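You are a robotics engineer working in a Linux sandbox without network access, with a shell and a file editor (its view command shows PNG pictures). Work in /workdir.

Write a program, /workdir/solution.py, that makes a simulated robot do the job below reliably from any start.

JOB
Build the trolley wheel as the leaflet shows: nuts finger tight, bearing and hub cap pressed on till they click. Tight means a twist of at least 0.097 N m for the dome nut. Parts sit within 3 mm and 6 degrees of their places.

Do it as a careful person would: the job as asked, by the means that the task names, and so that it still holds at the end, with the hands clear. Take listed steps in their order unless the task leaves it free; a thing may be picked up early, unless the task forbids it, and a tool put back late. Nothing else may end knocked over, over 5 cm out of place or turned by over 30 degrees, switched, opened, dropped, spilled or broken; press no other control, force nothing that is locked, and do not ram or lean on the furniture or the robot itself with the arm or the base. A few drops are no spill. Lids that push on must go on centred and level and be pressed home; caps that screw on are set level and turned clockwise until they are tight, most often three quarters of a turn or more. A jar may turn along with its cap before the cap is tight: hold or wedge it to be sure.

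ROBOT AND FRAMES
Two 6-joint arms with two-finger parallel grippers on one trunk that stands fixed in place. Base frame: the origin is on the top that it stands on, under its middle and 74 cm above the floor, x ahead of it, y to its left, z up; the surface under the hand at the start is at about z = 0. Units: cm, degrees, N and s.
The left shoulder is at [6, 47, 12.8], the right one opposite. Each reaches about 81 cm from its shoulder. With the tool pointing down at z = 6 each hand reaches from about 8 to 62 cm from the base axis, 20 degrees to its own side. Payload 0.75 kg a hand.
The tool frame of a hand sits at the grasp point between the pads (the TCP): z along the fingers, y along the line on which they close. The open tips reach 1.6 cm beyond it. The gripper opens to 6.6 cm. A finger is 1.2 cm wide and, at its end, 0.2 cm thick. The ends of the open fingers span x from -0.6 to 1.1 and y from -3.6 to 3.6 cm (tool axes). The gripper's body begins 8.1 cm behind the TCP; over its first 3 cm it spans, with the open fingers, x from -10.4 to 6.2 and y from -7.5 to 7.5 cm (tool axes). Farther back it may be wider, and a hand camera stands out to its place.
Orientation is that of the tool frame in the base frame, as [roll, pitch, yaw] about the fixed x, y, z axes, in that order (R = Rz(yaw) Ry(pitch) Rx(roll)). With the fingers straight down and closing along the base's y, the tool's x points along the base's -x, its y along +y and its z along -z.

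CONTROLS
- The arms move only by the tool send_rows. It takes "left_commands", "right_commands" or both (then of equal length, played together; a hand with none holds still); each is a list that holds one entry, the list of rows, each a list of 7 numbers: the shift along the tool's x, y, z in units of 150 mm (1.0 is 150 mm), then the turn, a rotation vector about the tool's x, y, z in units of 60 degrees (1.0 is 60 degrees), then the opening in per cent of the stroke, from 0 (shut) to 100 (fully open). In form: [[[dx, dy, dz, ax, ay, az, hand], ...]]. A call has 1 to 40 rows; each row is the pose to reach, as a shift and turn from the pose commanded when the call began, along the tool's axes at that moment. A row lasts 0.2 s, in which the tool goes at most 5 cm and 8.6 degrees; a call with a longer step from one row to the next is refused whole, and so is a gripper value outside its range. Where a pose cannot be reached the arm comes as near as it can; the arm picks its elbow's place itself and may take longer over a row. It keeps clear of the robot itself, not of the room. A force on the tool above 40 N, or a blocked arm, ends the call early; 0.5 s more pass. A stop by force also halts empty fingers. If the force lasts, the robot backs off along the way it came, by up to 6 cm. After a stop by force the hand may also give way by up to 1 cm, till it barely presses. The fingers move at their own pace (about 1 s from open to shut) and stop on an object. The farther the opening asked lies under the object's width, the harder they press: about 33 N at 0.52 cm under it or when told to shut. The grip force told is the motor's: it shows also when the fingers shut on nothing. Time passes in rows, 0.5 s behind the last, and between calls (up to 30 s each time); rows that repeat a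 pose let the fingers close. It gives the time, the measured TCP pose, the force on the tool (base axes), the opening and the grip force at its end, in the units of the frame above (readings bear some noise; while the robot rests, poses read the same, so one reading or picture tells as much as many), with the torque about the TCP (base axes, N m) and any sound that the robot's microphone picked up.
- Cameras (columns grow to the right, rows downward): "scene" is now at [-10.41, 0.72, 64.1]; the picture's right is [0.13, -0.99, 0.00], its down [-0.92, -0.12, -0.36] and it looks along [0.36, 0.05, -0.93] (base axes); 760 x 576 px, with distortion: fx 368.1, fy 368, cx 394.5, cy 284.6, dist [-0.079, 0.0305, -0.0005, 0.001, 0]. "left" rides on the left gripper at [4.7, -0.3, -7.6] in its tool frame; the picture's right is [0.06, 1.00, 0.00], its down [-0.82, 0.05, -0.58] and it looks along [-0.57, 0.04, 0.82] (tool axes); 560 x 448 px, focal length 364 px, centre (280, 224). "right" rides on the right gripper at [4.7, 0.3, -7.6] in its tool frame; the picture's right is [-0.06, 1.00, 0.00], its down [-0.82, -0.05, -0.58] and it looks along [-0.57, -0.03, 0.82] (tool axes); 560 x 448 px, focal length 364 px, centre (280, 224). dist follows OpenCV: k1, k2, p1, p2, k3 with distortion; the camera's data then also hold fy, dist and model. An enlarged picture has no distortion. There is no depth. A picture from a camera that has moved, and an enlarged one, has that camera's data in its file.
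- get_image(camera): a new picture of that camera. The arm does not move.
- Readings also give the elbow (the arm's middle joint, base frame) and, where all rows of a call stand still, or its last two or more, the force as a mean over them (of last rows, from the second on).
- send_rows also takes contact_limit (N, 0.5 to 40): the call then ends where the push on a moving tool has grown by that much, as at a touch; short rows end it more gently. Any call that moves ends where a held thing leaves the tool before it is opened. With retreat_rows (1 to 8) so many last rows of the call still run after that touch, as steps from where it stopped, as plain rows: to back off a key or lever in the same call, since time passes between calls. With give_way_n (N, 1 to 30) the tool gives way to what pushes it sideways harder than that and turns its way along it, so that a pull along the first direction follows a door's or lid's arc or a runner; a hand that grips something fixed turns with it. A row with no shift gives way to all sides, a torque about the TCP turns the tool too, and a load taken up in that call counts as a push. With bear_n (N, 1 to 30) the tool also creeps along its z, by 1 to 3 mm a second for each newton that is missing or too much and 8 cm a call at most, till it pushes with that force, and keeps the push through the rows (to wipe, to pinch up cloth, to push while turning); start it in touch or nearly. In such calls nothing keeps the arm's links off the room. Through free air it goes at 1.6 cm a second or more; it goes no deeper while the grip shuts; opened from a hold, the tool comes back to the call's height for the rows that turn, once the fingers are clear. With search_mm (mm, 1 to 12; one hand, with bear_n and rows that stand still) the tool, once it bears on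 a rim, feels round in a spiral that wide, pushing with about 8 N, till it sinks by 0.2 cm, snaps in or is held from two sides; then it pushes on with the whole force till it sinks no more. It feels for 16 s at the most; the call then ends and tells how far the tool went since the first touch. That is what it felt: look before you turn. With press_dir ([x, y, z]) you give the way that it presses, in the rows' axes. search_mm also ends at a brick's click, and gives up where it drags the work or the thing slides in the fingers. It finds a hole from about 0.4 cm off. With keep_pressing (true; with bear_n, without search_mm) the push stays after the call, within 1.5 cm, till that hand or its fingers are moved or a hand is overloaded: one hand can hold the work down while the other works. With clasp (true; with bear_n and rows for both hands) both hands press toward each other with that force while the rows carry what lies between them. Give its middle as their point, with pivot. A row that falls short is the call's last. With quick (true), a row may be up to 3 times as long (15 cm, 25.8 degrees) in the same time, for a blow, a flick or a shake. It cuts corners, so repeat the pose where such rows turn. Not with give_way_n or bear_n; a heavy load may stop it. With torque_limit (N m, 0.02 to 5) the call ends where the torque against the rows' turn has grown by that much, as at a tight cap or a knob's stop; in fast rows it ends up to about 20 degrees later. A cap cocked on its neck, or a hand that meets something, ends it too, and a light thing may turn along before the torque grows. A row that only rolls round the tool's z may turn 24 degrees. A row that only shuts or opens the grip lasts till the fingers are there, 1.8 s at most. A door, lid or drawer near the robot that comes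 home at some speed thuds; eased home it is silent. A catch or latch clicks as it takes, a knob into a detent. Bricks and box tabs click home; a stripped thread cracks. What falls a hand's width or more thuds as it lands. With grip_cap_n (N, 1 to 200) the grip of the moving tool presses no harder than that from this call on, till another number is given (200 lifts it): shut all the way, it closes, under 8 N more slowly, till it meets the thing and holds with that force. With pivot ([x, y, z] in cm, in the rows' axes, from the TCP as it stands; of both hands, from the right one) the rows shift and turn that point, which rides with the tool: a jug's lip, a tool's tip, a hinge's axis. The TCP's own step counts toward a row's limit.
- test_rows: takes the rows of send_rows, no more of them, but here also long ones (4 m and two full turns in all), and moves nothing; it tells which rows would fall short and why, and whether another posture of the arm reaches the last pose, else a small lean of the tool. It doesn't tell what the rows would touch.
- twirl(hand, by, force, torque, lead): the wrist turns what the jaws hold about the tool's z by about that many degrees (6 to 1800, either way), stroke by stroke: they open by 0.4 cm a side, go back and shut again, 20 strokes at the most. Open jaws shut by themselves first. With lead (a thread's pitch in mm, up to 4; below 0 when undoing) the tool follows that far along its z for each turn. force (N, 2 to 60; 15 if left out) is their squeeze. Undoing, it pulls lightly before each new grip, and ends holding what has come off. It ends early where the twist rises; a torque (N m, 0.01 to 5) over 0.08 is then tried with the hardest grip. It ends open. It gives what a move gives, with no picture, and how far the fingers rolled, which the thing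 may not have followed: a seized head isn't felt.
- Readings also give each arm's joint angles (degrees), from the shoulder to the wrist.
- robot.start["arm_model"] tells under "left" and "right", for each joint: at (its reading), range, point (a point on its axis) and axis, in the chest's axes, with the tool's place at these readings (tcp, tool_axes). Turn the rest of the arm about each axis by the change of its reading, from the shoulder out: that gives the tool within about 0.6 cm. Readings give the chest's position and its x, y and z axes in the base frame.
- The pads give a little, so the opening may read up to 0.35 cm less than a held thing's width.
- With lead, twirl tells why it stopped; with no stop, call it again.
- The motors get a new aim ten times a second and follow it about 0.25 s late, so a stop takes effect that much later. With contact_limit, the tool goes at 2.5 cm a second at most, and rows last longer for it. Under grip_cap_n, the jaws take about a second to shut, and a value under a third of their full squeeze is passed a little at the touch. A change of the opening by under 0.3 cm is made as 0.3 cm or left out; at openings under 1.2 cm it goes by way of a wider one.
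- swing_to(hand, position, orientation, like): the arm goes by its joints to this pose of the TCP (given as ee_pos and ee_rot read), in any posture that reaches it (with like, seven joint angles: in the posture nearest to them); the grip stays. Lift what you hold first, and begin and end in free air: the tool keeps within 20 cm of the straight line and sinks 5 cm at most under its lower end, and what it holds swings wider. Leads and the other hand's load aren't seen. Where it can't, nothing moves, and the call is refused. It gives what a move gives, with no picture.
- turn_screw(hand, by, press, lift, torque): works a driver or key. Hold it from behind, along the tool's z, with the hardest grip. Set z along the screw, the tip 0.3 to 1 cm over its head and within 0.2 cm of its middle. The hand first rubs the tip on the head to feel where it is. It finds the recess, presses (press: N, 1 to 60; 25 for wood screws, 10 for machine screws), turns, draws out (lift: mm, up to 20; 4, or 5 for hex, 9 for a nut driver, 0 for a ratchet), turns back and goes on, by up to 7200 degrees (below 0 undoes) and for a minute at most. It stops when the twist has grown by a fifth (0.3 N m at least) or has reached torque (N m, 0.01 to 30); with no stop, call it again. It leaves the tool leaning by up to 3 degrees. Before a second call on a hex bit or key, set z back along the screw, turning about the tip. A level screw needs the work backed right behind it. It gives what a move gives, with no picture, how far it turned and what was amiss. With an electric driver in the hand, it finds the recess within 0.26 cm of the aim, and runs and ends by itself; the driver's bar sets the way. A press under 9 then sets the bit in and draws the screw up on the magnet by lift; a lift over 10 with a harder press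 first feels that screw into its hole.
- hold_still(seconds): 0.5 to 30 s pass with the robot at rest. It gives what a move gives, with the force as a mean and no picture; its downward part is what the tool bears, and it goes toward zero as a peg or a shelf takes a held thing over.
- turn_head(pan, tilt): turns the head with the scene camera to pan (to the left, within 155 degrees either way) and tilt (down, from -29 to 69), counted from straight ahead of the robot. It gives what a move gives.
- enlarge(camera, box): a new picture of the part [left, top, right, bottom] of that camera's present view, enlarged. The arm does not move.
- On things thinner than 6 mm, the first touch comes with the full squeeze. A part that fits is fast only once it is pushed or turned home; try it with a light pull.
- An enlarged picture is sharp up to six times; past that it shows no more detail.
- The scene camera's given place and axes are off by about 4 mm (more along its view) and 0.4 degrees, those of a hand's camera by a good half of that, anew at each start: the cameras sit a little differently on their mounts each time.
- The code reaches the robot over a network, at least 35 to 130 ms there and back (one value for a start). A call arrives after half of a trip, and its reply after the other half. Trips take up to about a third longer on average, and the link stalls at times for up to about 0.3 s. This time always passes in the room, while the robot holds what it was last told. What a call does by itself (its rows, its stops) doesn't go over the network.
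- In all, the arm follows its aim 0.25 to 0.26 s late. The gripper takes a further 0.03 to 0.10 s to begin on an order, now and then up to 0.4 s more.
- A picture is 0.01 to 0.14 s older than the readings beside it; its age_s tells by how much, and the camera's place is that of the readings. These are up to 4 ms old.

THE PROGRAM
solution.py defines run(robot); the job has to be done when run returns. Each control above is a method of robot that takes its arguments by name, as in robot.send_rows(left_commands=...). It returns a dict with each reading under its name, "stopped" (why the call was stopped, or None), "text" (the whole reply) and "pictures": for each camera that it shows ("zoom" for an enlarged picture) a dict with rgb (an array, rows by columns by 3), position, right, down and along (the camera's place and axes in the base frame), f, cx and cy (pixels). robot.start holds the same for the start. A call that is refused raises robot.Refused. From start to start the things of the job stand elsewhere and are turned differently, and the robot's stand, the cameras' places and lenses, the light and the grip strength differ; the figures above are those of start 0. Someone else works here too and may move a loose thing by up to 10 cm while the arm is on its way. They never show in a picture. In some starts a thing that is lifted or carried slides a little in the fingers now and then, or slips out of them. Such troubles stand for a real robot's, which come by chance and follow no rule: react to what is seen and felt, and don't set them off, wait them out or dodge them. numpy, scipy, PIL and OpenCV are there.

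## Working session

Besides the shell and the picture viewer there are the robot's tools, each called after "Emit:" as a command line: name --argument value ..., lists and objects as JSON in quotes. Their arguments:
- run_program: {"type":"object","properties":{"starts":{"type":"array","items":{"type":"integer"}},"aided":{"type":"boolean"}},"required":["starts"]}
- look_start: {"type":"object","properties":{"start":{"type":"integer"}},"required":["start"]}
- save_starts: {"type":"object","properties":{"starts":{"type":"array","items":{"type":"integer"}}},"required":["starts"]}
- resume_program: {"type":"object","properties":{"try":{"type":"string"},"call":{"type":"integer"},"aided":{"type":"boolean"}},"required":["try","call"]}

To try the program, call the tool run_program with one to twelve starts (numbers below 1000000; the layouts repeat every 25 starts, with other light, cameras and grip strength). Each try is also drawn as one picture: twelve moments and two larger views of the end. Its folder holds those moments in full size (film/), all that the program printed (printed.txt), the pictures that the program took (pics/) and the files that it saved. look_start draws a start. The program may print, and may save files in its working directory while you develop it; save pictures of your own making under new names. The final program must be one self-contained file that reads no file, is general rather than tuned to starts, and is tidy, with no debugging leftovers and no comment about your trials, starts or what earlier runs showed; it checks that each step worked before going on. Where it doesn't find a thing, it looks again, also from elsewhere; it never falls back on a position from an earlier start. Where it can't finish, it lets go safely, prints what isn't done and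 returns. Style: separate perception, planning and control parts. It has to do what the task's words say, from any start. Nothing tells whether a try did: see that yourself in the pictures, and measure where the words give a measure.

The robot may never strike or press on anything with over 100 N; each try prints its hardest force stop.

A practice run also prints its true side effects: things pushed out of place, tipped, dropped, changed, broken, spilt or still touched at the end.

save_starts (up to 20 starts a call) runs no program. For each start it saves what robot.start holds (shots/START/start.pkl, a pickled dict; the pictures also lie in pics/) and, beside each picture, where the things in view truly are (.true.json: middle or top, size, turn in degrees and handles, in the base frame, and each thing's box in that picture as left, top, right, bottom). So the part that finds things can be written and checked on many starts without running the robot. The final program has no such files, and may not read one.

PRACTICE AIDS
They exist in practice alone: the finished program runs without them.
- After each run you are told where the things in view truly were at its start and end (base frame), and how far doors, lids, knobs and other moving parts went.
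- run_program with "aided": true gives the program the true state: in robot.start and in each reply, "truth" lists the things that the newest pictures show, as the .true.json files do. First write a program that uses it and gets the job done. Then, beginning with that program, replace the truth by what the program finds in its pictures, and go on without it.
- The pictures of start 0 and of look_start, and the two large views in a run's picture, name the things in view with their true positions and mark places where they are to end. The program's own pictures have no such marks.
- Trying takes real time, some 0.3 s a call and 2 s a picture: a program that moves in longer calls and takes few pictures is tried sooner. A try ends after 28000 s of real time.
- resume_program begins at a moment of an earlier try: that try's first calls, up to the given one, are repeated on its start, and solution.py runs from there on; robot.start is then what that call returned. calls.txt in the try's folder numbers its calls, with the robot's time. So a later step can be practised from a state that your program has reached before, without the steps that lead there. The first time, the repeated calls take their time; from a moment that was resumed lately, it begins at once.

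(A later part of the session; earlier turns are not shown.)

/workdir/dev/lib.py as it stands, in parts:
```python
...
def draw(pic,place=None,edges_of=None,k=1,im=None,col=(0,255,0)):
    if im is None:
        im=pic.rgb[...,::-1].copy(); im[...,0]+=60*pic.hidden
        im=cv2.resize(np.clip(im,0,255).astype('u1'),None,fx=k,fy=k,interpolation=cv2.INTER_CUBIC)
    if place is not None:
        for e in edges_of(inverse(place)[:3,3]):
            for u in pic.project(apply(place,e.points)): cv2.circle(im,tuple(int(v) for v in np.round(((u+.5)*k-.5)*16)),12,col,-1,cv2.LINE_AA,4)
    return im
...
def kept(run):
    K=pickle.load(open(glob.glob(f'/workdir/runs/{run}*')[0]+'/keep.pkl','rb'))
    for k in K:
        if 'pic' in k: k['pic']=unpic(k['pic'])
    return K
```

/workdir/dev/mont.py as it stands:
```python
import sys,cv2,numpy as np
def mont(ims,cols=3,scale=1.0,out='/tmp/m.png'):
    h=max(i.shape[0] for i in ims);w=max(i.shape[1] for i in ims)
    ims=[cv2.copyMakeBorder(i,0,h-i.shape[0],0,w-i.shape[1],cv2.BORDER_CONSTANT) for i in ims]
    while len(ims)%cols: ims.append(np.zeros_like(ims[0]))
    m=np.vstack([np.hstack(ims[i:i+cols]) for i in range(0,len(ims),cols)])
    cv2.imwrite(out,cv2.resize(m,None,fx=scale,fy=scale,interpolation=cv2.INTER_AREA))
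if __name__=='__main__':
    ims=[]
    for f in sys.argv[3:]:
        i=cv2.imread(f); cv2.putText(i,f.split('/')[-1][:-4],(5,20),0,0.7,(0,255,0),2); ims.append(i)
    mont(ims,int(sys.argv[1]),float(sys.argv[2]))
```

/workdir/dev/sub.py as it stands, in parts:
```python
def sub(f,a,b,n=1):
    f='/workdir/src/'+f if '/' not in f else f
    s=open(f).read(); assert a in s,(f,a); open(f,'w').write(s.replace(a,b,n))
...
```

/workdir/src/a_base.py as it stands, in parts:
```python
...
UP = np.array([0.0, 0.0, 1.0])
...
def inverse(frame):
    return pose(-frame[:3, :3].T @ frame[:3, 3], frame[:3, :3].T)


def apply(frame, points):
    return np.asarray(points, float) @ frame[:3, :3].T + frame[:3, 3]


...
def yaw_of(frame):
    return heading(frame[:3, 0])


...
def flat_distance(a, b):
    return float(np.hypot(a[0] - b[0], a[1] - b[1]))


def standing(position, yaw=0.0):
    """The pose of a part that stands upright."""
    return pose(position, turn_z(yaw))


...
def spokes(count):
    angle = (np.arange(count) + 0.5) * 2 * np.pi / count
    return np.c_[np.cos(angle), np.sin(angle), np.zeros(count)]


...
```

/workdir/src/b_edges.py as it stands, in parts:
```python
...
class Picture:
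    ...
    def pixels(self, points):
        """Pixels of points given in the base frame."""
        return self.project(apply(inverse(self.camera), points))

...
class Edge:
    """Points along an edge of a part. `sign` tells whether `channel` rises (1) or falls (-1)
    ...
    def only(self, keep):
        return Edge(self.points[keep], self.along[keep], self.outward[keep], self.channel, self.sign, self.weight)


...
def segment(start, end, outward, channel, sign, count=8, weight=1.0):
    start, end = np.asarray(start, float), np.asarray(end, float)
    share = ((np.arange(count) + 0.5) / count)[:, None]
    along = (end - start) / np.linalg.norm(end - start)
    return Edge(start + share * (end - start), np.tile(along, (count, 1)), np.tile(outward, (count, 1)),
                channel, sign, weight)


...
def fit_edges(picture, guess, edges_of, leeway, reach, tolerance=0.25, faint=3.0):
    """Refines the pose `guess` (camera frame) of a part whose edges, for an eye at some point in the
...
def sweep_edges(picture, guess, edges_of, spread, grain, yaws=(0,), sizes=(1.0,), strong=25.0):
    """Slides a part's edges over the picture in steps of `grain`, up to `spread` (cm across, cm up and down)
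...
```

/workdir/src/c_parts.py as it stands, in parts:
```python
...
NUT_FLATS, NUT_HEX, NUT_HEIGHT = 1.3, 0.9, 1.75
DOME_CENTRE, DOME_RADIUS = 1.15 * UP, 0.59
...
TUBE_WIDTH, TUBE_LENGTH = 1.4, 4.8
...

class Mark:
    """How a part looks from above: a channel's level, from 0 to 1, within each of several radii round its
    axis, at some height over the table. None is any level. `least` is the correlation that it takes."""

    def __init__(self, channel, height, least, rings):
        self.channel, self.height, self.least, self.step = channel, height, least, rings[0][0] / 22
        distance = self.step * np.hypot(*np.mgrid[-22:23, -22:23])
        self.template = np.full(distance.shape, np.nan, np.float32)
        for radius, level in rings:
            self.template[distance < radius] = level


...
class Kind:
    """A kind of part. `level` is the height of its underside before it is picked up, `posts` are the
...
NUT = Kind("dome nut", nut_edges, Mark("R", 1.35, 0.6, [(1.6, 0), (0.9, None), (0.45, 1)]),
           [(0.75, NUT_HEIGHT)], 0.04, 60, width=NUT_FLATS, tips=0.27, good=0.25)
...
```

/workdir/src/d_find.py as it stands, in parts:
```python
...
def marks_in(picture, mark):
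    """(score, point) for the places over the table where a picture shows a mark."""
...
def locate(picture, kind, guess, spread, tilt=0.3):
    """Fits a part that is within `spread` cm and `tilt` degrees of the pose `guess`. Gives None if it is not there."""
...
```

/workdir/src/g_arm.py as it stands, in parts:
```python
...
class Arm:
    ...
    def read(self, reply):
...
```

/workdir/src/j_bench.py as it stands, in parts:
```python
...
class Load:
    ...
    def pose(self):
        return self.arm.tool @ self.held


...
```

```bash
cd /workdir; for s in 125 126 127 128 129 130 132 134; do echo "== $s"; grep -E "^(\S+ )*(DROP|END|FAILURE)" runs/032_start$s/notes.txt | cut -c1-170; done; cat dev/lib.py | head -80
```

```text
== 125
[83] FAILURE the left arm was stopped: stopped in row 6 (left hand): the held thing left the tool; the commanded pose is now the measured one
[208] DROP 0 dome nut [12.52 -9.05 14.99] [15.31 -4.44  0.05]
[224] DROP 1 dome nut [  2.68 -14.86   9.85] [15.31 -4.44  0.05]
[238] DROP 4 spacer tube [ 20.05 -27.4   14.06] [15.31 -4.44  0.05]
[258] DROP 5 bearing [  9.82 -19.99  10.78] [15.31 -4.44  0.05]
[300] DROP 6 hub cap [ 14.89 -12.6   14.2 ] [15.31 -4.44  0.05]
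[358] END spacer tube [20.0, -27.7, 0.7] 90 -163.0 23.7
[364] END dome nut [4.3, -18.4, 0.7] 90 -49.0 17.8
[370] END dome nut [0.8, -17.8, 0.7] 90 17.0 19.7
[376] END dome nut [3.8, -25.2, 0.9] 0 -83.0 23.7
[376] END dome nut [12.8, -28.2, 0.9] 0 -91.0 23.9
[376] END wheel bearing [9.3, -23.9, 0.4] 0 -103.0 20.4
[376] END hub cap [15.0, -21.3, 0.7] 180 90.0 16.9
== 126
[166] DROP 0 dome nut [21.1   9.61 14.93] [17.06  2.59  0.07]
[188] DROP 1 dome nut [20.   19.67 11.4 ] [17.06  2.59  0.07]
[203] DROP 2 dome nut [24.74 20.35  9.85] [17.06  2.59  0.07]
[219] DROP 3 dome nut [26.03 12.5  10.85] [17.06  2.59  0.07]
[232] DROP 4 spacer tube [18.99 17.87 15.15] [17.06  2.59  0.07]
[256] DROP 5 bearing [16.98 10.1  12.69] [17.06  2.59  0.07]
[270] DROP 6 hub cap [21.7  19.65 12.5 ] [17.06  2.59  0.07]
[327] END spacer tube [22.7, 21.5, 0.7] 90 106.0 19.7
[335] END dome nut [21.9, 17.0, 0.7] 90 -128.0 15.2
[342] END dome nut [24.6, 20.4, 0.9] 0 73.0 19.3
[342] END dome nut [17.3, 24.6, 0.7] 90 -156.0 22.0
[348] END dome nut [26.7, 10.3, 0.7] 90 128.0 12.3
[354] END wheel bearing [17.0, 13.9, 0.4] 180 -113.0 11.3
[361] END hub cap [26.3, 25.8, 0.7] 180 41.0 25.0
== 127
[166] DROP 0 dome nut [ 14.72 -15.29  12.13] [20.2  -0.83  0.07]
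[182] DROP 1 dome nut [ 10.04 -17.04  11.22] [20.2  -0.83  0.07]
[199] DROP 2 dome nut [ 11.42 -10.08  13.59] [20.2  -0.83  0.07]
[221] DROP 3 dome nut [ 11.42 -12.05  11.56] [20.2  -0.83  0.07]
[237] DROP 4 spacer tube [ 28.53 -20.71  14.83] [20.2  -0.83  0.07]
[253] DROP 5 bearing [15.09 -6.33 14.32] [20.2  -0.83  0.07]
[272] DROP 6 hub cap [19.03 -6.67 15.59] [20.2  -0.83  0.07]
[329] END spacer tube [30.2, -19.2, 0.7] 90 -40.0 20.9
[335] END dome nut [7.1, -22.5, 0.7] 90 -9.0 25.3
[341] END dome nut [8.5, -11.7, 0.9] 0 -83.0 16.0
[341] END dome nut [8.1, -17.6, 0.7] 90 -23.0 20.7
[347] END dome nut [12.4, -18.3, 0.9] 0 -113.0 19.1
[347] END wheel bearing [3.4, -27.1, 0.4] 180 -6.0 31.2
[353] END hub cap [13.1, -28.6, 0.7] 0 -87.0 28.7
== 128
[164] DROP 0 dome nut [ 21.91 -14.22  13.56] [21.96 -1.46  0.03]
[180] DROP 1 dome nut [  8.99 -21.78  10.98] [21.96 -1.46  0.03]
[193] DROP 2 dome nut [  6.64 -14.47  10.61] [21.96 -1.46  0.03]
[233] DROP 3 dome nut [ 12.81 -12.65  11.55] [21.96 -1.46  0.03]
[246] DROP 4 spacer tube [ 22.69 -10.34  15.91] [21.96 -1.46  0.03]
[262] DROP 5 bearing [14.08 -7.15 12.17] [21.96 -1.46  0.03]
[278] DROP 6 hub cap [ 18.29 -11.39  14.25] [21.96 -1.46  0.03]
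[331] END spacer tube [27.7, -13.7, 0.7] 90 -89.0 13.5
[337] END dome nut [11.3, -15.2, 0.7] 90 -22.0 17.4
[343] END dome nut [4.9, -17.5, 0.9] 0 -95.0 23.4
[343] END dome nut [9.4, -27.8, 0.7] 90 -172.0 29.2
[350] END dome nut [22.5, -15.8, 0.9] 0 -63.0 14.4
[350] END wheel bearing [11.8, -9.4, 0.4] 0 -60.0 12.9
[350] END hub cap [19.9, -13.7, 0.7] 0 -108.0 12.4
== 129
[143] DROP 0 dome nut [21.   10.77 15.51] [17.92  6.25  0.03]
[159] DROP 1 dome nut [28.   28.18 10.48] [17.92  6.25  0.03]
[177] DROP 2 dome nut [24.18 13.05 13.31] [17.92  6.25  0.03]
[200] DROP 4 spacer tube [19.84 16.91 15.74] [17.92  6.25  0.03]
[224] DROP 5 bearing [18.02 22.39 11.45] [17.92  6.25  0.03]
[242] DROP 6 hub cap [23.04 19.69 13.91] [17.92  6.25  0.03]
[299] END spacer tube [33.3, 20.9, 0.7] 90 -9.0 21.2
[307] END dome nut [34.7, 18.9, 0.9] 0 114.0 21.0
[307] END dome nut [30.8, 32.7, 0.7] 90 -66.0 29.4
[313] END dome nut [25.7, 15.5, 0.9] 0 102.0 12.1
[313] END dome nut [26.4, 17.2, 0.7] 90 12.0 13.9
[320] END wheel bearing [17.8, 22.6, 0.4] 0 81.0 16.4
[320] END hub cap [22.9, 22.7, 0.7] 0 32.0 17.2
== 130
[92] FAILURE the outer half is no longer where it was
[175] DROP 0 dome nut [ 13.57 -18.19  14.07] [ 13.68 -10.51  -0.07]
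[193] DROP 1 dome nut [  9.23 -25.01  10.81] [ 13.68 -10.51  -0.07]
[206] DROP 2 dome nut [  9.23 -22.55   9.85] [ 13.68 -10.51  -0.07]
[222] DROP 3 dome nut [  3.21 -15.5   10.46] [ 13.68 -10.51  -0.07]
[236] DROP 4 spacer tube [ 24.28 -34.93  14.21] [ 13.68 -10.51  -0.07]
[250] DROP 5 bearing [ 13.54 -19.97  12.79] [ 13.68 -10.51  -0.07]
[264] DROP 6 hub cap [ 12.23 -13.66  15.78] [ 13.68 -10.51  -0.07]
[323] END spacer tube [24.0, -40.7, 0.7] 90 -4.0 31.9
[330] END dome nut [2.5, -16.5, 0.9] 0 -80.0 12.7
[330] END dome nut [15.6, -25.9, 0.7] 90 -91.0 15.5
[336] END dome nut [9.1, -23.0, 0.9] 0 -99.0 13.3
[336] END dome nut [11.6, -30.7, 0.7] 90 29.0 20.3
[343] END wheel bearing [13.4, -23.2, 0.4] 0 -101.0 12.7
[343] END hub cap [10.9, -15.6, 6.2] 14 -116.0 5.8
== 132
[133] DROP 0 dome nut [18.59 -3.67 15.97] [19.09  0.11  0.01]
[149] DROP 1 dome nut [  3.49 -19.86  10.98] [19.09  0.11  0.01]
[164] DROP 2 dome nut [ 11.28 -15.85  11.89] [19.09  0.11  0.01]
[190] DROP 3 dome nut [13.81 -8.37 12.12] [19.09  0.11  0.01]
[204] DROP 4 spacer tube [19.65 -3.63 16.42] [19.09  0.11  0.01]
[220] DROP 5 bearing [ 13.49 -14.99  10.77] [19.09  0.11  0.01]
[236] DROP 6 hub cap [ 13.57 -11.25  14.1 ] [19.09  0.11  0.01]
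[297] END spacer tube [19.9, -4.4, 5.9] 90 20.0 4.6
[303] END dome nut [9.7, -18.1, 0.9] 0 -77.0 20.5
[303] END dome nut [7.5, -19.8, 0.7] 90 122.0 23.0
[309] END dome nut [21.7, -4.8, 5.7] 86 -112.0 5.6
[316] END dome nut [1.7, -25.7, 0.7] 90 -38.0 31.1
[322] END wheel bearing [12.1, -17.0, 0.4] 0 -77.0 18.5
[322] END hub cap [12.1, -13.0, 0.7] 0 -118.0 14.9
== 134
[154] DROP 0 dome nut [  5.83 -14.86  10.99] [18.71 -4.14  0.05]
[168] DROP 4 spacer tube [ 24.19 -19.3   15.07] [18.71 -4.14  0.05]
[182] DROP 5 bearing [  7.89 -15.2    9.93] [18.71 -4.14  0.05]
[196] DROP 6 hub cap [ 16.3  -14.69  14.03] [18.71 -4.14  0.05]
[253] END spacer tube [25.9, -24.0, 0.7] 90 25.0 21.1
[259] END dome nut [9.9, -22.5, 0.9] 0 -93.0 20.4
[259] END dome nut [7.0, -25.7, 0.9] 0 -90.0 24.5
[259] END dome nut [2.2, -26.8, 0.9] 0 -70.0 28.0
[259] END dome nut [4.6, -16.0, 0.9] 0 -61.0 18.4
[259] END wheel bearing [7.9, -15.7, 0.4] 0 -76.0 15.8
[259] END hub cap [15.7, -17.4, 0.7] 0 -105.0 13.6
import glob,pickle,sys
for _f in sorted(glob.glob('/workdir/src/[a-y]_*.py')): exec(compile(open(_f).read(),_f,'exec'))
sys.path.insert(0,'/workdir/dev')
from mont import mont
np.set_printoptions(precision=2,suppress=True,linewidth=170)
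def draw(pic,place=None,edges_of=None,k=1,im=None,col=(0,255,0)):
    if im is None:
        im=pic.rgb[...,::-1].copy(); im[...,0]+=60*pic.hidden
        im=cv2.resize(np.clip(im,0,255).astype('u1'),None,fx=k,fy=k,interpolation=cv2.INTER_CUBIC)
    if place is not None:
        for e in edges_of(inverse(place)[:3,3]):
            for u in pic.project(apply(place,e.points)): cv2.circle(im,tuple(int(v) for v in np.round(((u+.5)*k-.5)*16)),12,col,-1,cv2.LINE_AA,4)
    return im
def toolpose(r,h): return pose(r[h+'_ee_pos'],Rotation.from_euler('xyz',r[h+'_ee_rot'],degrees=True).as_matrix())
def plot(x,y,c=None,title='',W=560,H=150,line=True):
    x,y=np.asarray(x,float),np.asarray(y,float); im=np.full((H,W,3),255,'u1'); lo,hi=y.min(),y.max()+1e-6
    px=45+(x-x.min())/(np.ptp(x)+1e-9)*(W-55); py=H-10-(y-lo)/(hi-lo)*(H-22)
    for v in np.linspace(lo,hi,4):
        yy=int(H-10-(v-lo)/(hi-lo)*(H-22)); cv2.line(im,(45,yy),(W,yy),(220,220,220)); cv2.putText(im,f'{v:.2f}',(0,yy+4),0,.4,(0,0,0))
    if line: cv2.polylines(im,[np.c_[px,py].astype('i4')],False,(150,150,150))
    for i in range(len(x)): cv2.circle(im,(int(px[i]),int(py[i])),3,(0,0,0) if c is None else c[i],-1)
    cv2.putText(im,title+f' [{x.min():.1f}..{x.max():.1f}]',(60,10),0,.4,(0,100,0)); return im
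def note(*a): pass
def keep(**k): pass
def unpic(d):
    p=Picture.__new__(Picture); p.rgb=d['rgb'].astype('f4'); p.height,p.width=p.rgb.shape[:2]; p.focal=d['focal'];p.centre=d['centre'];p.camera=d['camera'];p.dist=d['dist'];p._channels={}
    p.hidden=np.unpackbits(d['hidden'])[:p.height*p.width].reshape(p.height,p.width).astype('f4'); return p
def kept(run):
    K=pickle.load(open(glob.glob(f'/workdir/runs/{run}*')[0]+'/keep.pkl','rb'))
    for k in K:
        if 'pic' in k: k['pic']=unpic(k['pic'])
    return K
```

```bash
cd /workdir; cat dev/mont.py; cat > dev/t_ly.py <<'E'
exec(open('/workdir/dev/lib.py').read())
ims=[]
for s in (125,126,127,128,129,130,132,134):
    K=kept(f'032_start{s}')
    for k in K:
        if k.get('tag')=='close' and k['t']['name'] in sys.argv[1:]:
            p=k['pic']; u=p.pixels(np.array(k['t']['centre'],float)); im=draw(p)
            r=int(3.3*p.focal[0]/np.linalg.norm(p.camera[:3,3]-k['t']['centre'])) if 'tube' in k['t']['name'] else int(1.8*p.focal[0]/np.linalg.norm(p.camera[:3,3]-k['t']['centre']))
            c=cv2.getRectSubPix(im,(2*r,2*r),tuple(float(v) for v in u)); ims.append(cv2.resize(c,(300,300) if 'tube' in k['t']['name'] else (200,200),interpolation=cv2.INTER_CUBIC))
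n=4 if 'spacer tube' in sys.argv else 8
while len(ims)%n: ims.append(ims[0]*0)
cv2.imwrite('/tmp/m.png' if n==4 else '/tmp/m2.png',np.vstack([np.hstack(ims[i:i+n]) for i in range(0,len(ims),n)]))
E
python3 dev/t_ly.py "spacer tube"; python3 dev/t_ly.py "dome nut"
```

```text
import sys,cv2,numpy as np
def mont(ims,cols=3,scale=1.0,out='/tmp/m.png'):
    h=max(i.shape[0] for i in ims);w=max(i.shape[1] for i in ims)
    ims=[cv2.copyMakeBorder(i,0,h-i.shape[0],0,w-i.shape[1],cv2.BORDER_CONSTANT) for i in ims]
    while len(ims)%cols: ims.append(np.zeros_like(ims[0]))
    m=np.vstack([np.hstack(ims[i:i+cols]) for i in range(0,len(ims),cols)])
    cv2.imwrite(out,cv2.resize(m,None,fx=scale,fy=scale,interpolation=cv2.INTER_AREA))
if __name__=='__main__':
    ims=[]
    for f in sys.argv[3:]:
        i=cv2.imread(f); cv2.putText(i,f.split('/')[-1][:-4],(5,20),0,0.7,(0,255,0),2); ims.append(i)
    mont(ims,int(sys.argv[1]),float(sys.argv[2]))
```

View /tmp/m.png

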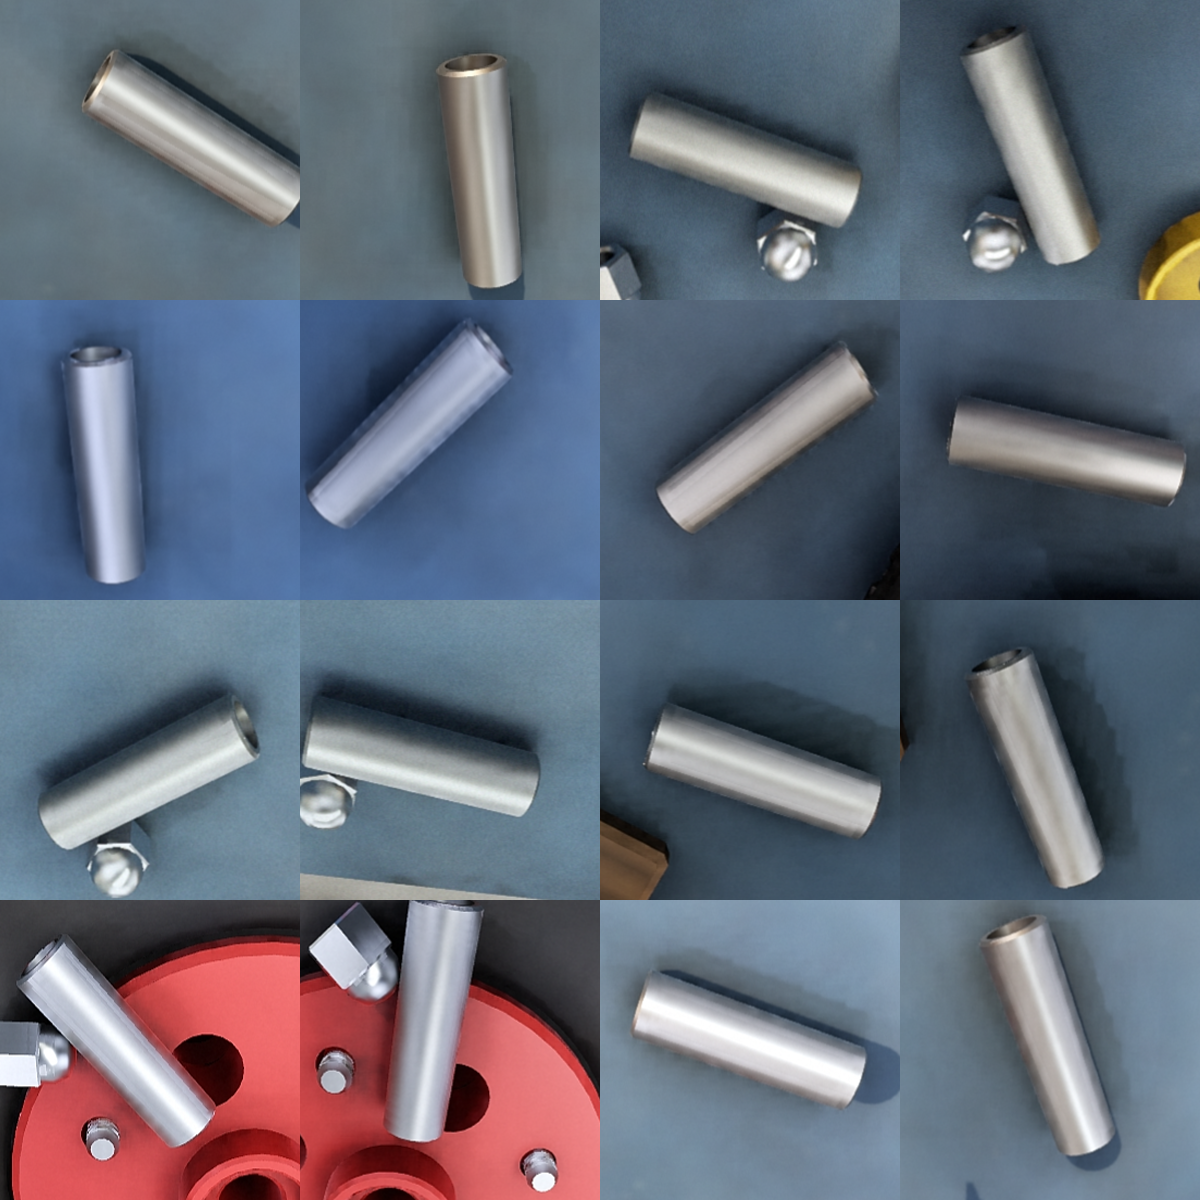

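View /tmp/m2.png

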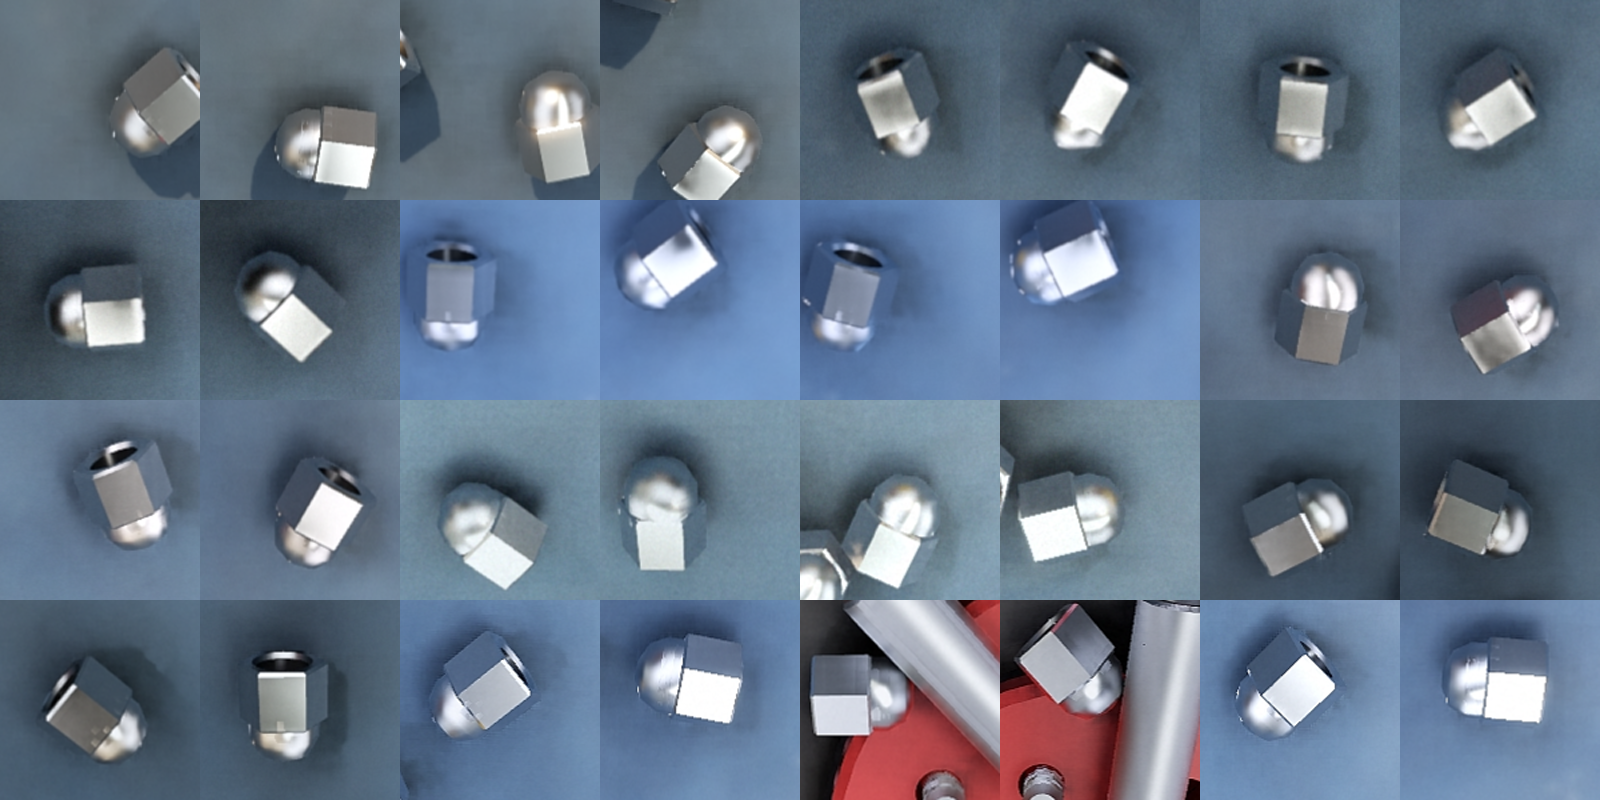

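```bash
cd /workdir; grep -l "left the tool" runs/*/notes.txt | while read f; do echo "== $f"; grep -B4 -A7 "FAILURE.*left the tool" $f | cut -c1-150 | head -14; done 2>/dev/null | head -120
```

```text
== runs/015_start0/notes.txt
== runs/022_start0/notes.txt
[244] stroke 2161 -0.74 1.22 False ('nut', [20.0, -4.7, 6.0], 0, 'rel', -140, 'wheel', [19.5, -0.9], -172.0)
[249] stroke 2340 -0.77 1.26 False ('nut', [20.3, -4.7, 6.0], 0, 'rel', -143, 'wheel', [21.5, -8.4], 17.0)
[254] stroke 2519 -0.93 1.22 False ('nut', [20.0, -4.9, 6.0], 0, 'rel', -144, 'wheel', [16.3, -3.6], -109.0)
[259] TEXT send_rows {'torque_limit': 0.06} ['stopped in row 9 (right hand): the held thing left the tool; the commanded pose is now the measured one'
[259] FAILURE the right hand could not turn: stopped in row 9 (right hand): the held thing left the tool; the commanded pose is now the measured one
[267] moved right [ 30.09 -47.04  21.98] [ 0.1  -0.03 -0.02] [ 0.13 -0.05 -0.59 -0.09  0.15  0.44] [-73.6    1.5   -3.26  -0.54   7.49 107.81]
[268] chose 0.01 [  4.48 -26.49   9.98] 0.77 0.0
[270] moved right [  4.36 -26.54  10.  ] [-0.12 -0.05  0.02] [-0.33  0.06  0.2   0.21 -0.47 -0.5 ] [ 94.37   6.    24.73   0.   -23.35  -0.85]
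[271] locate dome nut 0.54 34 [  2.71 -25.05  -0.13] -21.03 0.05
[271] learn [ 0.    0.   -0.13] [0.   0.05 0.  ] 0.7
[272] chose 0.01 [  2.71 -25.03   1.74] 0.49 0.0
[273] moved right [  2.7  -25.     5.28] [-0.01  0.03  0.04] [-0.08  0.16  0.16  0.14 -0.31 -0.41] [  3.7    9.32   2.78   0.31 -12.17  -0.07]
--
[339] moved right [17.51 -4.25  7.78] [-0.04  0.09  0.23] [-0.29  1.29  0.73 -0.24 -1.09  0.13] [ 0.    0.26  0.55 -0.24 -0.77  0.13]
== runs/022_start3/notes.txt
[200] stroke 1851 -0.12 1.22 False ('nut', [25.4, -3.0, 6.1], 0, 'rel', -44, 'wheel', [22.1, -5.0], 31.0)
[205] stroke 2030 -0.18 1.22 False ('nut', [25.4, -3.0, 6.0], 0, 'rel', 139, 'wheel', [22.1, -5.0], 31.0)
[210] stroke 2209 -0.4 1.3 False ('nut', [25.2, -3.0, 6.0], 0, 'rel', 132, 'wheel', [24.0, 0.7], -72.0)
[215] TEXT send_rows {'torque_limit': 0.06} ['stopped in row 7 (right hand): the held thing left the tool; the commanded pose is now the measured one'
[215] FAILURE the right hand could not turn: stopped in row 7 (right hand): the held thing left the tool; the commanded pose is now the measured one
[223] moved right [ 30.1  -47.11  21.97] [ 0.09 -0.11 -0.03] [ 0.23  0.08 -0.74 -0.22  0.35  0.87] [-66.43   0.23  -1.33  -0.51   6.18  71.92]
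[224] chose 0.0 [  4.49 -11.08  10.  ] 0.42 0.0
[226] moved right [  4.53 -11.07  10.  ] [ 0.04  0.01 -0.  ] [ 0.2  -0.14  0.34 -0.07 -0.57  0.03] [92.79 35.17  4.82  0.   -7.42 -0.05]
[227] locate dome nut 0.57 41 [ 3.73 -8.83 -0.15] 8.69 0.05
[227] learn [ 0.    0.   -0.15] [-0.04  0.04  0.  ] 0.9
[229] chose 4.28 [ 3.44 -9.56  1.76] -25.24 30.0
[230] moved right [ 3.4  -9.76  5.25] [-0.04 -0.2  -0.01] [ 0.09  0.19 -0.11 -0.2  -0.4   0.17] [  9.96   0.91  22.1  -37.02 -38.97  64.28]
== runs/025_start4/notes.txt
== runs/028_start25/notes.txt
[84] locate outer half 0.42 128 [15.42 -5.07 -0.14] 19.07 0.33
[84] learn [ 0.    0.   -0.23] [ 0.1  -0.19  0.  ] 1.1
[85] chose 0.57 [18.69  2.03 11.95] 51.11 0.15
[86] TEXT send_rows {} ['stopped in row 7 (left hand): the held thing left the tool; the commanded pose is now the measured one']
[86] FAILURE the left arm was stopped: stopped in row 7 (left hand): the held thing left the tool; the commanded pose is now the measured one
[92] moved left [30.11 46.87 21.76] [ 0.1  -0.12 -0.24] [-0.45 -0.24 -0.77  0.06  0.37 -0.34] [-55.77   2.89  -7.94   0.12  12.14 -10.93]
[94] moved right [ 30.03 -47.26  21.85] [ 0.04 -0.25 -0.15] [ 0.33 -0.29 -0.63  0.21  0.37  0.17] [-76.35  18.58  -9.02  -0.08  11.71   0.29]
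[110] spotted tyre 0.82 [17.68 28.8   4.  ]
[110] spotted outer half 0.98 [ 26.49 -23.15   2.6 ]
[110] spotted hub cap 0.96 [  9.69 -33.58   1.4 ]
[110] spotted bearing 0.77 [  9.91 -22.62   0.8 ]
[110] spotted spacer tube 0.83 [ 20.95 -36.45   5.8 ]
== runs/030_start77/notes.txt
 [  3.93   4.56 -27.12 -18.4   23.77  23.37]
 [  2.89   0.02 -19.14 -14.89  18.45  19.11]
 [  1.62  -4.28 -11.64 -10.6   13.78  13.79]
 [  0.04  -8.36  -4.55  -5.39   9.87   7.19]]
[252] FAILURE the right arm was stopped: stopped in row 12 (right hand): the held thing left the tool; the commanded pose is now the measured one
[259] moved right [ 30.07 -46.97  22.03] [0.07 0.05 0.03] [-0.24 -0.13 -0.59 -0.03  0.16  0.11] [-64.34  10.07 -13.81 -24.03  45.89  62.72]
[275] spotted hub cap 0.97 [ 13.18 -27.84   1.4 ]
[275] spotted bearing 0.73 [ 13.24 -14.65   0.8 ]
[275] spotted spacer tube 0.76 [ 34.86 -35.91   5.8 ]
[275] spotted dome nut 0.9 [  0.38 -18.85   1.35]
[275] spotted dome nut 0.89 [  7.65 -14.67   1.35]
[275] spotted dome nut 0.89 [  2.78 -31.55   1.35]
== runs/030_start85/notes.txt
 [ 21.57  12.34 -12.47   0.37  -2.27  -0.17]
 [ 19.06   9.88  -9.88   0.53  -2.33  -0.32]
 [ 19.06   9.94  -9.88   0.53  -1.53  -0.32]
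 [ 16.19   7.57  -7.61   0.56  -1.37  -0.34]]
[170] FAILURE the right arm was stopped: stopped in row 13 (right hand): the held thing left the tool; the commanded pose is now the measured one
[177] moved right [ 30.   -46.95  22.04] [-0.01  0.04  0.04] [-0.12  0.14 -0.85  0.18  0.2  -0.03] [-67.31  15.67 -28.66   0.01  49.47   0.15]
[177] ===== cock it
[195] spotted hub cap 0.96 [ 10.75 -32.16   1.4 ]
[195] spotted bearing 0.82 [ 18.87 -16.88   0.8 ]
[195] spotted spacer tube 0.81 [ 31.64 -36.64   5.8 ]
[195] spotted dome nut 0.87 [ 10.89 -18.2    1.35]
[195] spotted dome nut 0.83 [  0.82 -15.15   1.35]
== runs/032_start125/notes.txt
 [ -2.55  -1.95   1.05   0.06   0.39  -2.85]
 [  1.16   1.34  -1.93   0.14  -0.02   1.23]
 [  4.41   4.71  -5.21   0.22  -0.22   5.34]
 [  7.25   8.14  -8.78   0.28  -0.16   9.47]]
[83] FAILURE the left arm was stopped: stopped in row 6 (left hand): the held thing left the tool; the commanded pose is now the measured one
[89] moved left [29.98 46.97 21.88] [-0.03 -0.02 -0.12] [-0.18  0.24 -0.96  0.05  0.29 -0.32] [-53.82   3.39  -9.04   0.22  11.8   -9.01]
[91] moved right [ 29.9  -47.56  21.93] [-0.09 -0.55 -0.07] [ 0.88  0.35 -1.09  0.15  0.33  0.95] [-76.96  18.17  -9.17  -0.09  11.68   0.18]
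[107] spotted tyre 0.86 [16.55 27.09  4.  ]
[107] spotted outer half 0.96 [ 26.15 -23.15   2.6 ]
[107] spotted hub cap 0.97 [  9.55 -33.36   1.4 ]
[107] spotted bearing 0.74 [  9.6  -22.48   0.8 ]
[107] spotted spacer tube 0.8 [ 20.55 -36.09   5.8 ]
```

```bash
cd /workdir; cat dev/build.py; cat dev/sub.py
```

```text
import glob,sys,re,pickle,zlib,base64
src=''.join(open(f).read() for f in sorted(glob.glob('/workdir/src/[a-y]_*.py')))
mode=sys.argv[1]
if mode=='final':
    src=''.join(l for l in src.splitlines(True) if not re.match(r'\s*(note|keep)\(',l)).rstrip()+'\n'
else:
    src+=open('/workdir/dev/z_dev.py').read()
    if len(sys.argv)>2:
        st,ck=pickle.load(open(glob.glob(f'/workdir/runs/{sys.argv[2]}*')[0]+'/ck.pkl','rb')); n=int(sys.argv[3])
        src+='CHECKPOINT=%r\n'%base64.b64encode(zlib.compress(pickle.dumps((st,ck[n],n))))
    if mode!='dev': src+=open('/workdir/dev/xa.py').read()+open(mode).read()
    else: src+='experiment=run\n'
    src+='\ndef run(robot): devrun(robot,experiment)\n'
compile(src,'solution.py','exec'); open('/workdir/solution.py','w').write(src)
def sub(f,a,b,n=1):
    f='/workdir/src/'+f if '/' not in f else f
    s=open(f).read(); assert a in s,(f,a); open(f,'w').write(s.replace(a,b,n))
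def subdef(f,name,new):
    """replace a whole def (top-level or method) by name"""
    import re
    f='/workdir/src/'+f if '/' not in f else f
    s=open(f).read(); m=re.search(r'^( *)def '+name+r'\(',s,re.M); assert m,name
    ind=len(m.group(1)); lines=s[m.start():].split('\n'); k=1
    while k<len(lines) and (not lines[k].strip() or len(lines[k])-len(lines[k].lstrip())>ind): k+=1
    while not lines[k-1].strip(): k-=1
    rest='\n'.join(lines[k:])
    if not new: rest=rest.lstrip('\n')
    open(f,'w').write(s[:m.start()]+new.rstrip('\n')+('\n' if new else '')+rest)
```

```bash
cd /workdir; cp -r src dev/src_ctx6
cat > /tmp/e.py <<'E'
exec(open('/workdir/dev/sub.py').read())
sub('c_parts.py','''class Mark:''','''def laid(edge, rest):
    """An edge of a part that has been laid over into the pose `rest`."""
    return Edge(apply(rest, edge.points), edge.along @ rest[:3, :3].T, edge.outward @ rest[:3, :3].T,
                edge.channel, edge.sign, edge.weight)


class Mark:''')
E
cat > dev/t_ly2.py <<'E'
exec(open('/workdir/dev/lib.py').read())
def lying_nut_edges(eye):
    ends, top, half = (-NUT_HEIGHT / 2, NUT_HEX - NUT_HEIGHT / 2), NUT_FLATS, NUT_FLATS / np.sqrt(12)
    edges = [segment((x, -half, top), (x, half, top), [way, 0, 0], "R", -1 if way < 0 else 0, 8) for way, x in zip((-1, 1), ends)]
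    for side in (-1, 1):
        edges.append(segment((ends[0], side * half, top), (ends[1], side * half, top), [0, side, 0], "R", -1, 10))
        edges.append(segment((ends[0], side * 2 * half, top / 2), (ends[1], side * 2 * half, top / 2), [0, side, 0], "log", 0, 5, 0.3))
    centre = np.array([DOME_CENTRE[2] - NUT_HEIGHT / 2, 0, top / 2])
    ray = (eye - centre) / np.linalg.norm(eye - centre)
    across = np.cross([1, 0, 0], ray) / np.linalg.norm(np.cross([1, 0, 0], ray))
    out = spokes(32) @ np.array([across, np.cross(ray, across), ray])
    dome = Edge(centre + DOME_RADIUS * out, np.cross(ray, out), out, "log", 0, 0.5)
    return edges + [dome.only(out[:, 0] > 0)]
def lying_tube_edges(eye):
    axis, along = 0.7 * UP, np.array([1.0, 0, 0])
    facing = (eye - axis) * [0, 1, 1] / np.linalg.norm((eye - axis)[1:])
    out = spokes(24) @ np.array([facing, np.cross(along, facing), along])
    edges = []
    for side in (-1, 1):
        flank = side * np.cross(along, facing)
        edges.append(segment(axis + 0.7 * flank - 2.2 * along, axis + 0.7 * flank + 2.2 * along, flank, "log", 0, 16))
        end = Edge(axis + side * 2.4 * along + 0.66 * out, np.cross(along, out), np.tile(side * along, (24, 1)), "R", -1)
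        edges.append(end.only(out @ facing > 0.3))
    return edges
LYING_NUT = Kind("lying dome nut", lying_nut_edges, NUT.mark, [(1.0, NUT_FLATS)], 0.05, 360, width=1.45, tips=0.25)
LYING_TUBE = Kind("lying spacer tube", lying_tube_edges, Mark("R", 1.2, 0.5, [(2.2, 0), (1.0, None), (0.5, 1)]), [(2.5, TUBE_WIDTH)], 0.08, 180, width=TUBE_WIDTH, tips=0.25)
def loc(picture, kind, guess, spread, tilt=0.3):
    reach=0.6 if kind is LYING_NUT else 2.6
    starts = [(guess, reach)]
    starts += [(standing(point * [1, 1, 0] + kind.level * UP), reach) for _, point in marks_in(picture, kind.mark) if flat_distance(point, guess[:3, 3]) < spread]
    sizes = (1,)
    yaws, fits = np.arange(0, max(kind.symmetry, 1), 6), []
    for start, reach in starts:
        place = inverse(picture.camera) @ start
        leeway = (0.5, 0.5, 0.25 , tilt, tilt, 6 if kind.symmetry else 0.01)
        for rough in sweep_edges(picture, place, kind.edges, (reach, reach), kind.grain, yaws, sizes)[:3]:
            fits += [fit_edges(picture, rough, kind.edges, leeway, 2.5 * kind.grain, tolerance) for tolerance in (0.25, 0.6)]
    return max(fits, key=lambda fit: fit.count),len(starts)
if __name__=='__main__':
  import time
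  for name,kind,R in (('dome nut',LYING_NUT,1.8),('spacer tube',LYING_TUBE,3.3)):
    ims=[]
    for s in (125,126,127,128,129,130,132,134):
      K=kept(f'032_start{s}')
      for k in K:
        if k.get('tag')=='close' and k['t']['name']==name and k['t']['centre'][2]<2:
            p=k['pic']; c=np.array(k['t']['centre'],float); t0=time.time()
            fit,n=loc(p,kind,standing(c*[1,1,0]),1.8 if kind is LYING_NUT else 4); dt=time.time()-t0
            up=locate(p,NUT,standing(c*[1,1,0]),1.8) if kind is LYING_NUT else None
            print(s,name,'%.2f %d'%(fit.share,fit.count),fit.pose[:3,3]-c*[1,1,0],round(yaw_of(fit.pose)),n,'%.1fs'%dt,up and round(up.share,2))
            u=p.pixels(apply(fit.pose,.7*UP)); im=draw(p,fit.place,kind.edges,k=2); r=int(2*R*p.focal[0]/np.linalg.norm(p.camera[:3,3]-c))
            ims.append(cv2.resize(cv2.getRectSubPix(im,(2*r,2*r),tuple(float(2*v) for v in u)),(200,200),interpolation=cv2.INTER_AREA))
    mont(ims,8,out='/tmp/m%d.png'%(kind is LYING_NUT))
  cv2.imwrite('/tmp/m.png',np.vstack([cv2.imread('/tmp/m0.png'),cv2.imread('/tmp/m1.png')]))
E
python3 dev/t_ly2.py
```

```text
125 dome nut 0.81 50 [-0.96  0.15  0.22] 42 2 0.4s 0.34
125 dome nut 0.74 46 [-0.83  0.25  0.22] 43 2 0.4s 0.35
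125 dome nut 0.77 48 [-1.03  0.18  0.13] -72 2 0.4s 0.32
125 dome nut 0.71 44 [-0.92  0.16  0.2 ] -72 2 0.4s 0.33
126 dome nut 0.73 45 [ 0.05 -0.15  0.15] -38 2 0.4s 0.43
126 dome nut 0.66 41 [-0.03 -0.24  0.25] -38 2 0.4s 0.31
126 dome nut 0.81 50 [ 0.14 -0.23  0.25] -66 2 0.4s 0.4
126 dome nut 0.69 43 [ 0.05 -0.33  0.34] -66 2 0.4s 0.35
126 dome nut 0.84 52 [-0.03 -0.17  0.19] -143 2 0.4s 0.34
126 dome nut 0.85 53 [-0.16 -0.32  0.26] -142 2 0.4s 0.4
127 dome nut 0.65 40 [ 0.9   0.07 -0.  ] 79 2 0.4s 0.29
127 dome nut 0.73 45 [ 0.96 -0.02  0.27] 80 2 0.4s 0.3
127 dome nut 0.56 35 [ 0.94 -0.08  0.32] 66 2 0.4s 0.29
127 dome nut 0.71 44 [ 1.02 -0.05  0.23] 66 2 0.4s 0.3
128 dome nut 0.79 49 [-0.44  0.02  0.2 ] -113 2 0.4s 0.27
128 dome nut 0.66 41 [-0.37  0.04  0.2 ] -112 2 0.4s 0.27
128 dome nut 0.74 46 [-0.5   0.11  0.16] 97 2 0.4s 0.33
128 dome nut 0.76 47 [-0.4   0.13  0.29] 97 2 0.4s 0.36
129 dome nut 0.77 48 [ 0.26 -0.49  0.16] -156 2 0.4s 0.42
129 dome nut 0.68 42 [ 0.33 -0.55  0.08] -158 2 0.4s 0.43
129 dome nut 0.81 50 [ 0.17 -0.2   0.35] 102 2 0.4s 0.33
129 dome nut 0.73 45 [ 0.14 -0.33  0.31] 103 2 0.4s 0.37
130 dome nut 0.71 44 [0.08 0.37 0.11] -180 2 0.4s 0.42
130 dome nut 0.71 44 [0.12 0.35 0.18] 179 2 0.4s 0.36
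130 dome nut 0.79 49 [0.11 0.25 0.25] 118 2 0.4s 0.32
130 dome nut 0.77 48 [0.18 0.26 0.22] 118 2 0.4s 0.37
132 dome nut 0.81 50 [ 0.4  -0.16  0.14] 33 2 0.4s 0.37
132 dome nut 0.71 44 [ 0.51 -0.07  0.09] 32 2 0.4s 0.35
132 dome nut 0.85 53 [ 0.35 -0.16  0.31] 53 2 0.4s 0.46
132 dome nut 0.73 45 [0.41 0.   0.14] 53 2 0.4s 0.3
125 spacer tube 0.90 47 [-0.89  0.43  0.16] 108 3 0.6s None
125 spacer tube 0.83 43 [-0.79  0.42  0.16] 108 3 0.6s None
126 spacer tube 0.71 37 [ 0.11 -0.28 -0.11] 15 2 0.4s None
126 spacer tube 0.81 42 [ 0.09 -0.28 -0.02] 16 2 0.4s None
127 spacer tube 0.81 42 [ 0.85 -0.44  0.32] 49 3 0.6s None
127 spacer tube 0.87 45 [ 0.94 -0.5   0.37] 49 3 0.6s None
128 spacer tube 0.62 32 [-0.3   0.   -0.04] 3 3 0.6s None
128 spacer tube 0.69 36 [-0.36 -0.17 -0.04] 2 3 0.6s None
129 spacer tube 0.83 43 [ 0.28 -0.32  0.29] 81 1 0.2s None
129 spacer tube 0.77 40 [ 0.24 -0.53  0.14] 81 2 0.4s None
130 spacer tube 0.92 48 [0.27 0.34 0.36] 86 3 0.6s None
130 spacer tube 0.79 41 [0.35 0.3  0.36] 86 3 0.6s None
134 spacer tube 0.87 45 [-0.12 -0.17  0.05] 115 3 0.6s None
134 spacer tube 0.67 35 [-0.02 -0.2   0.13] 115 3 0.6s None
```

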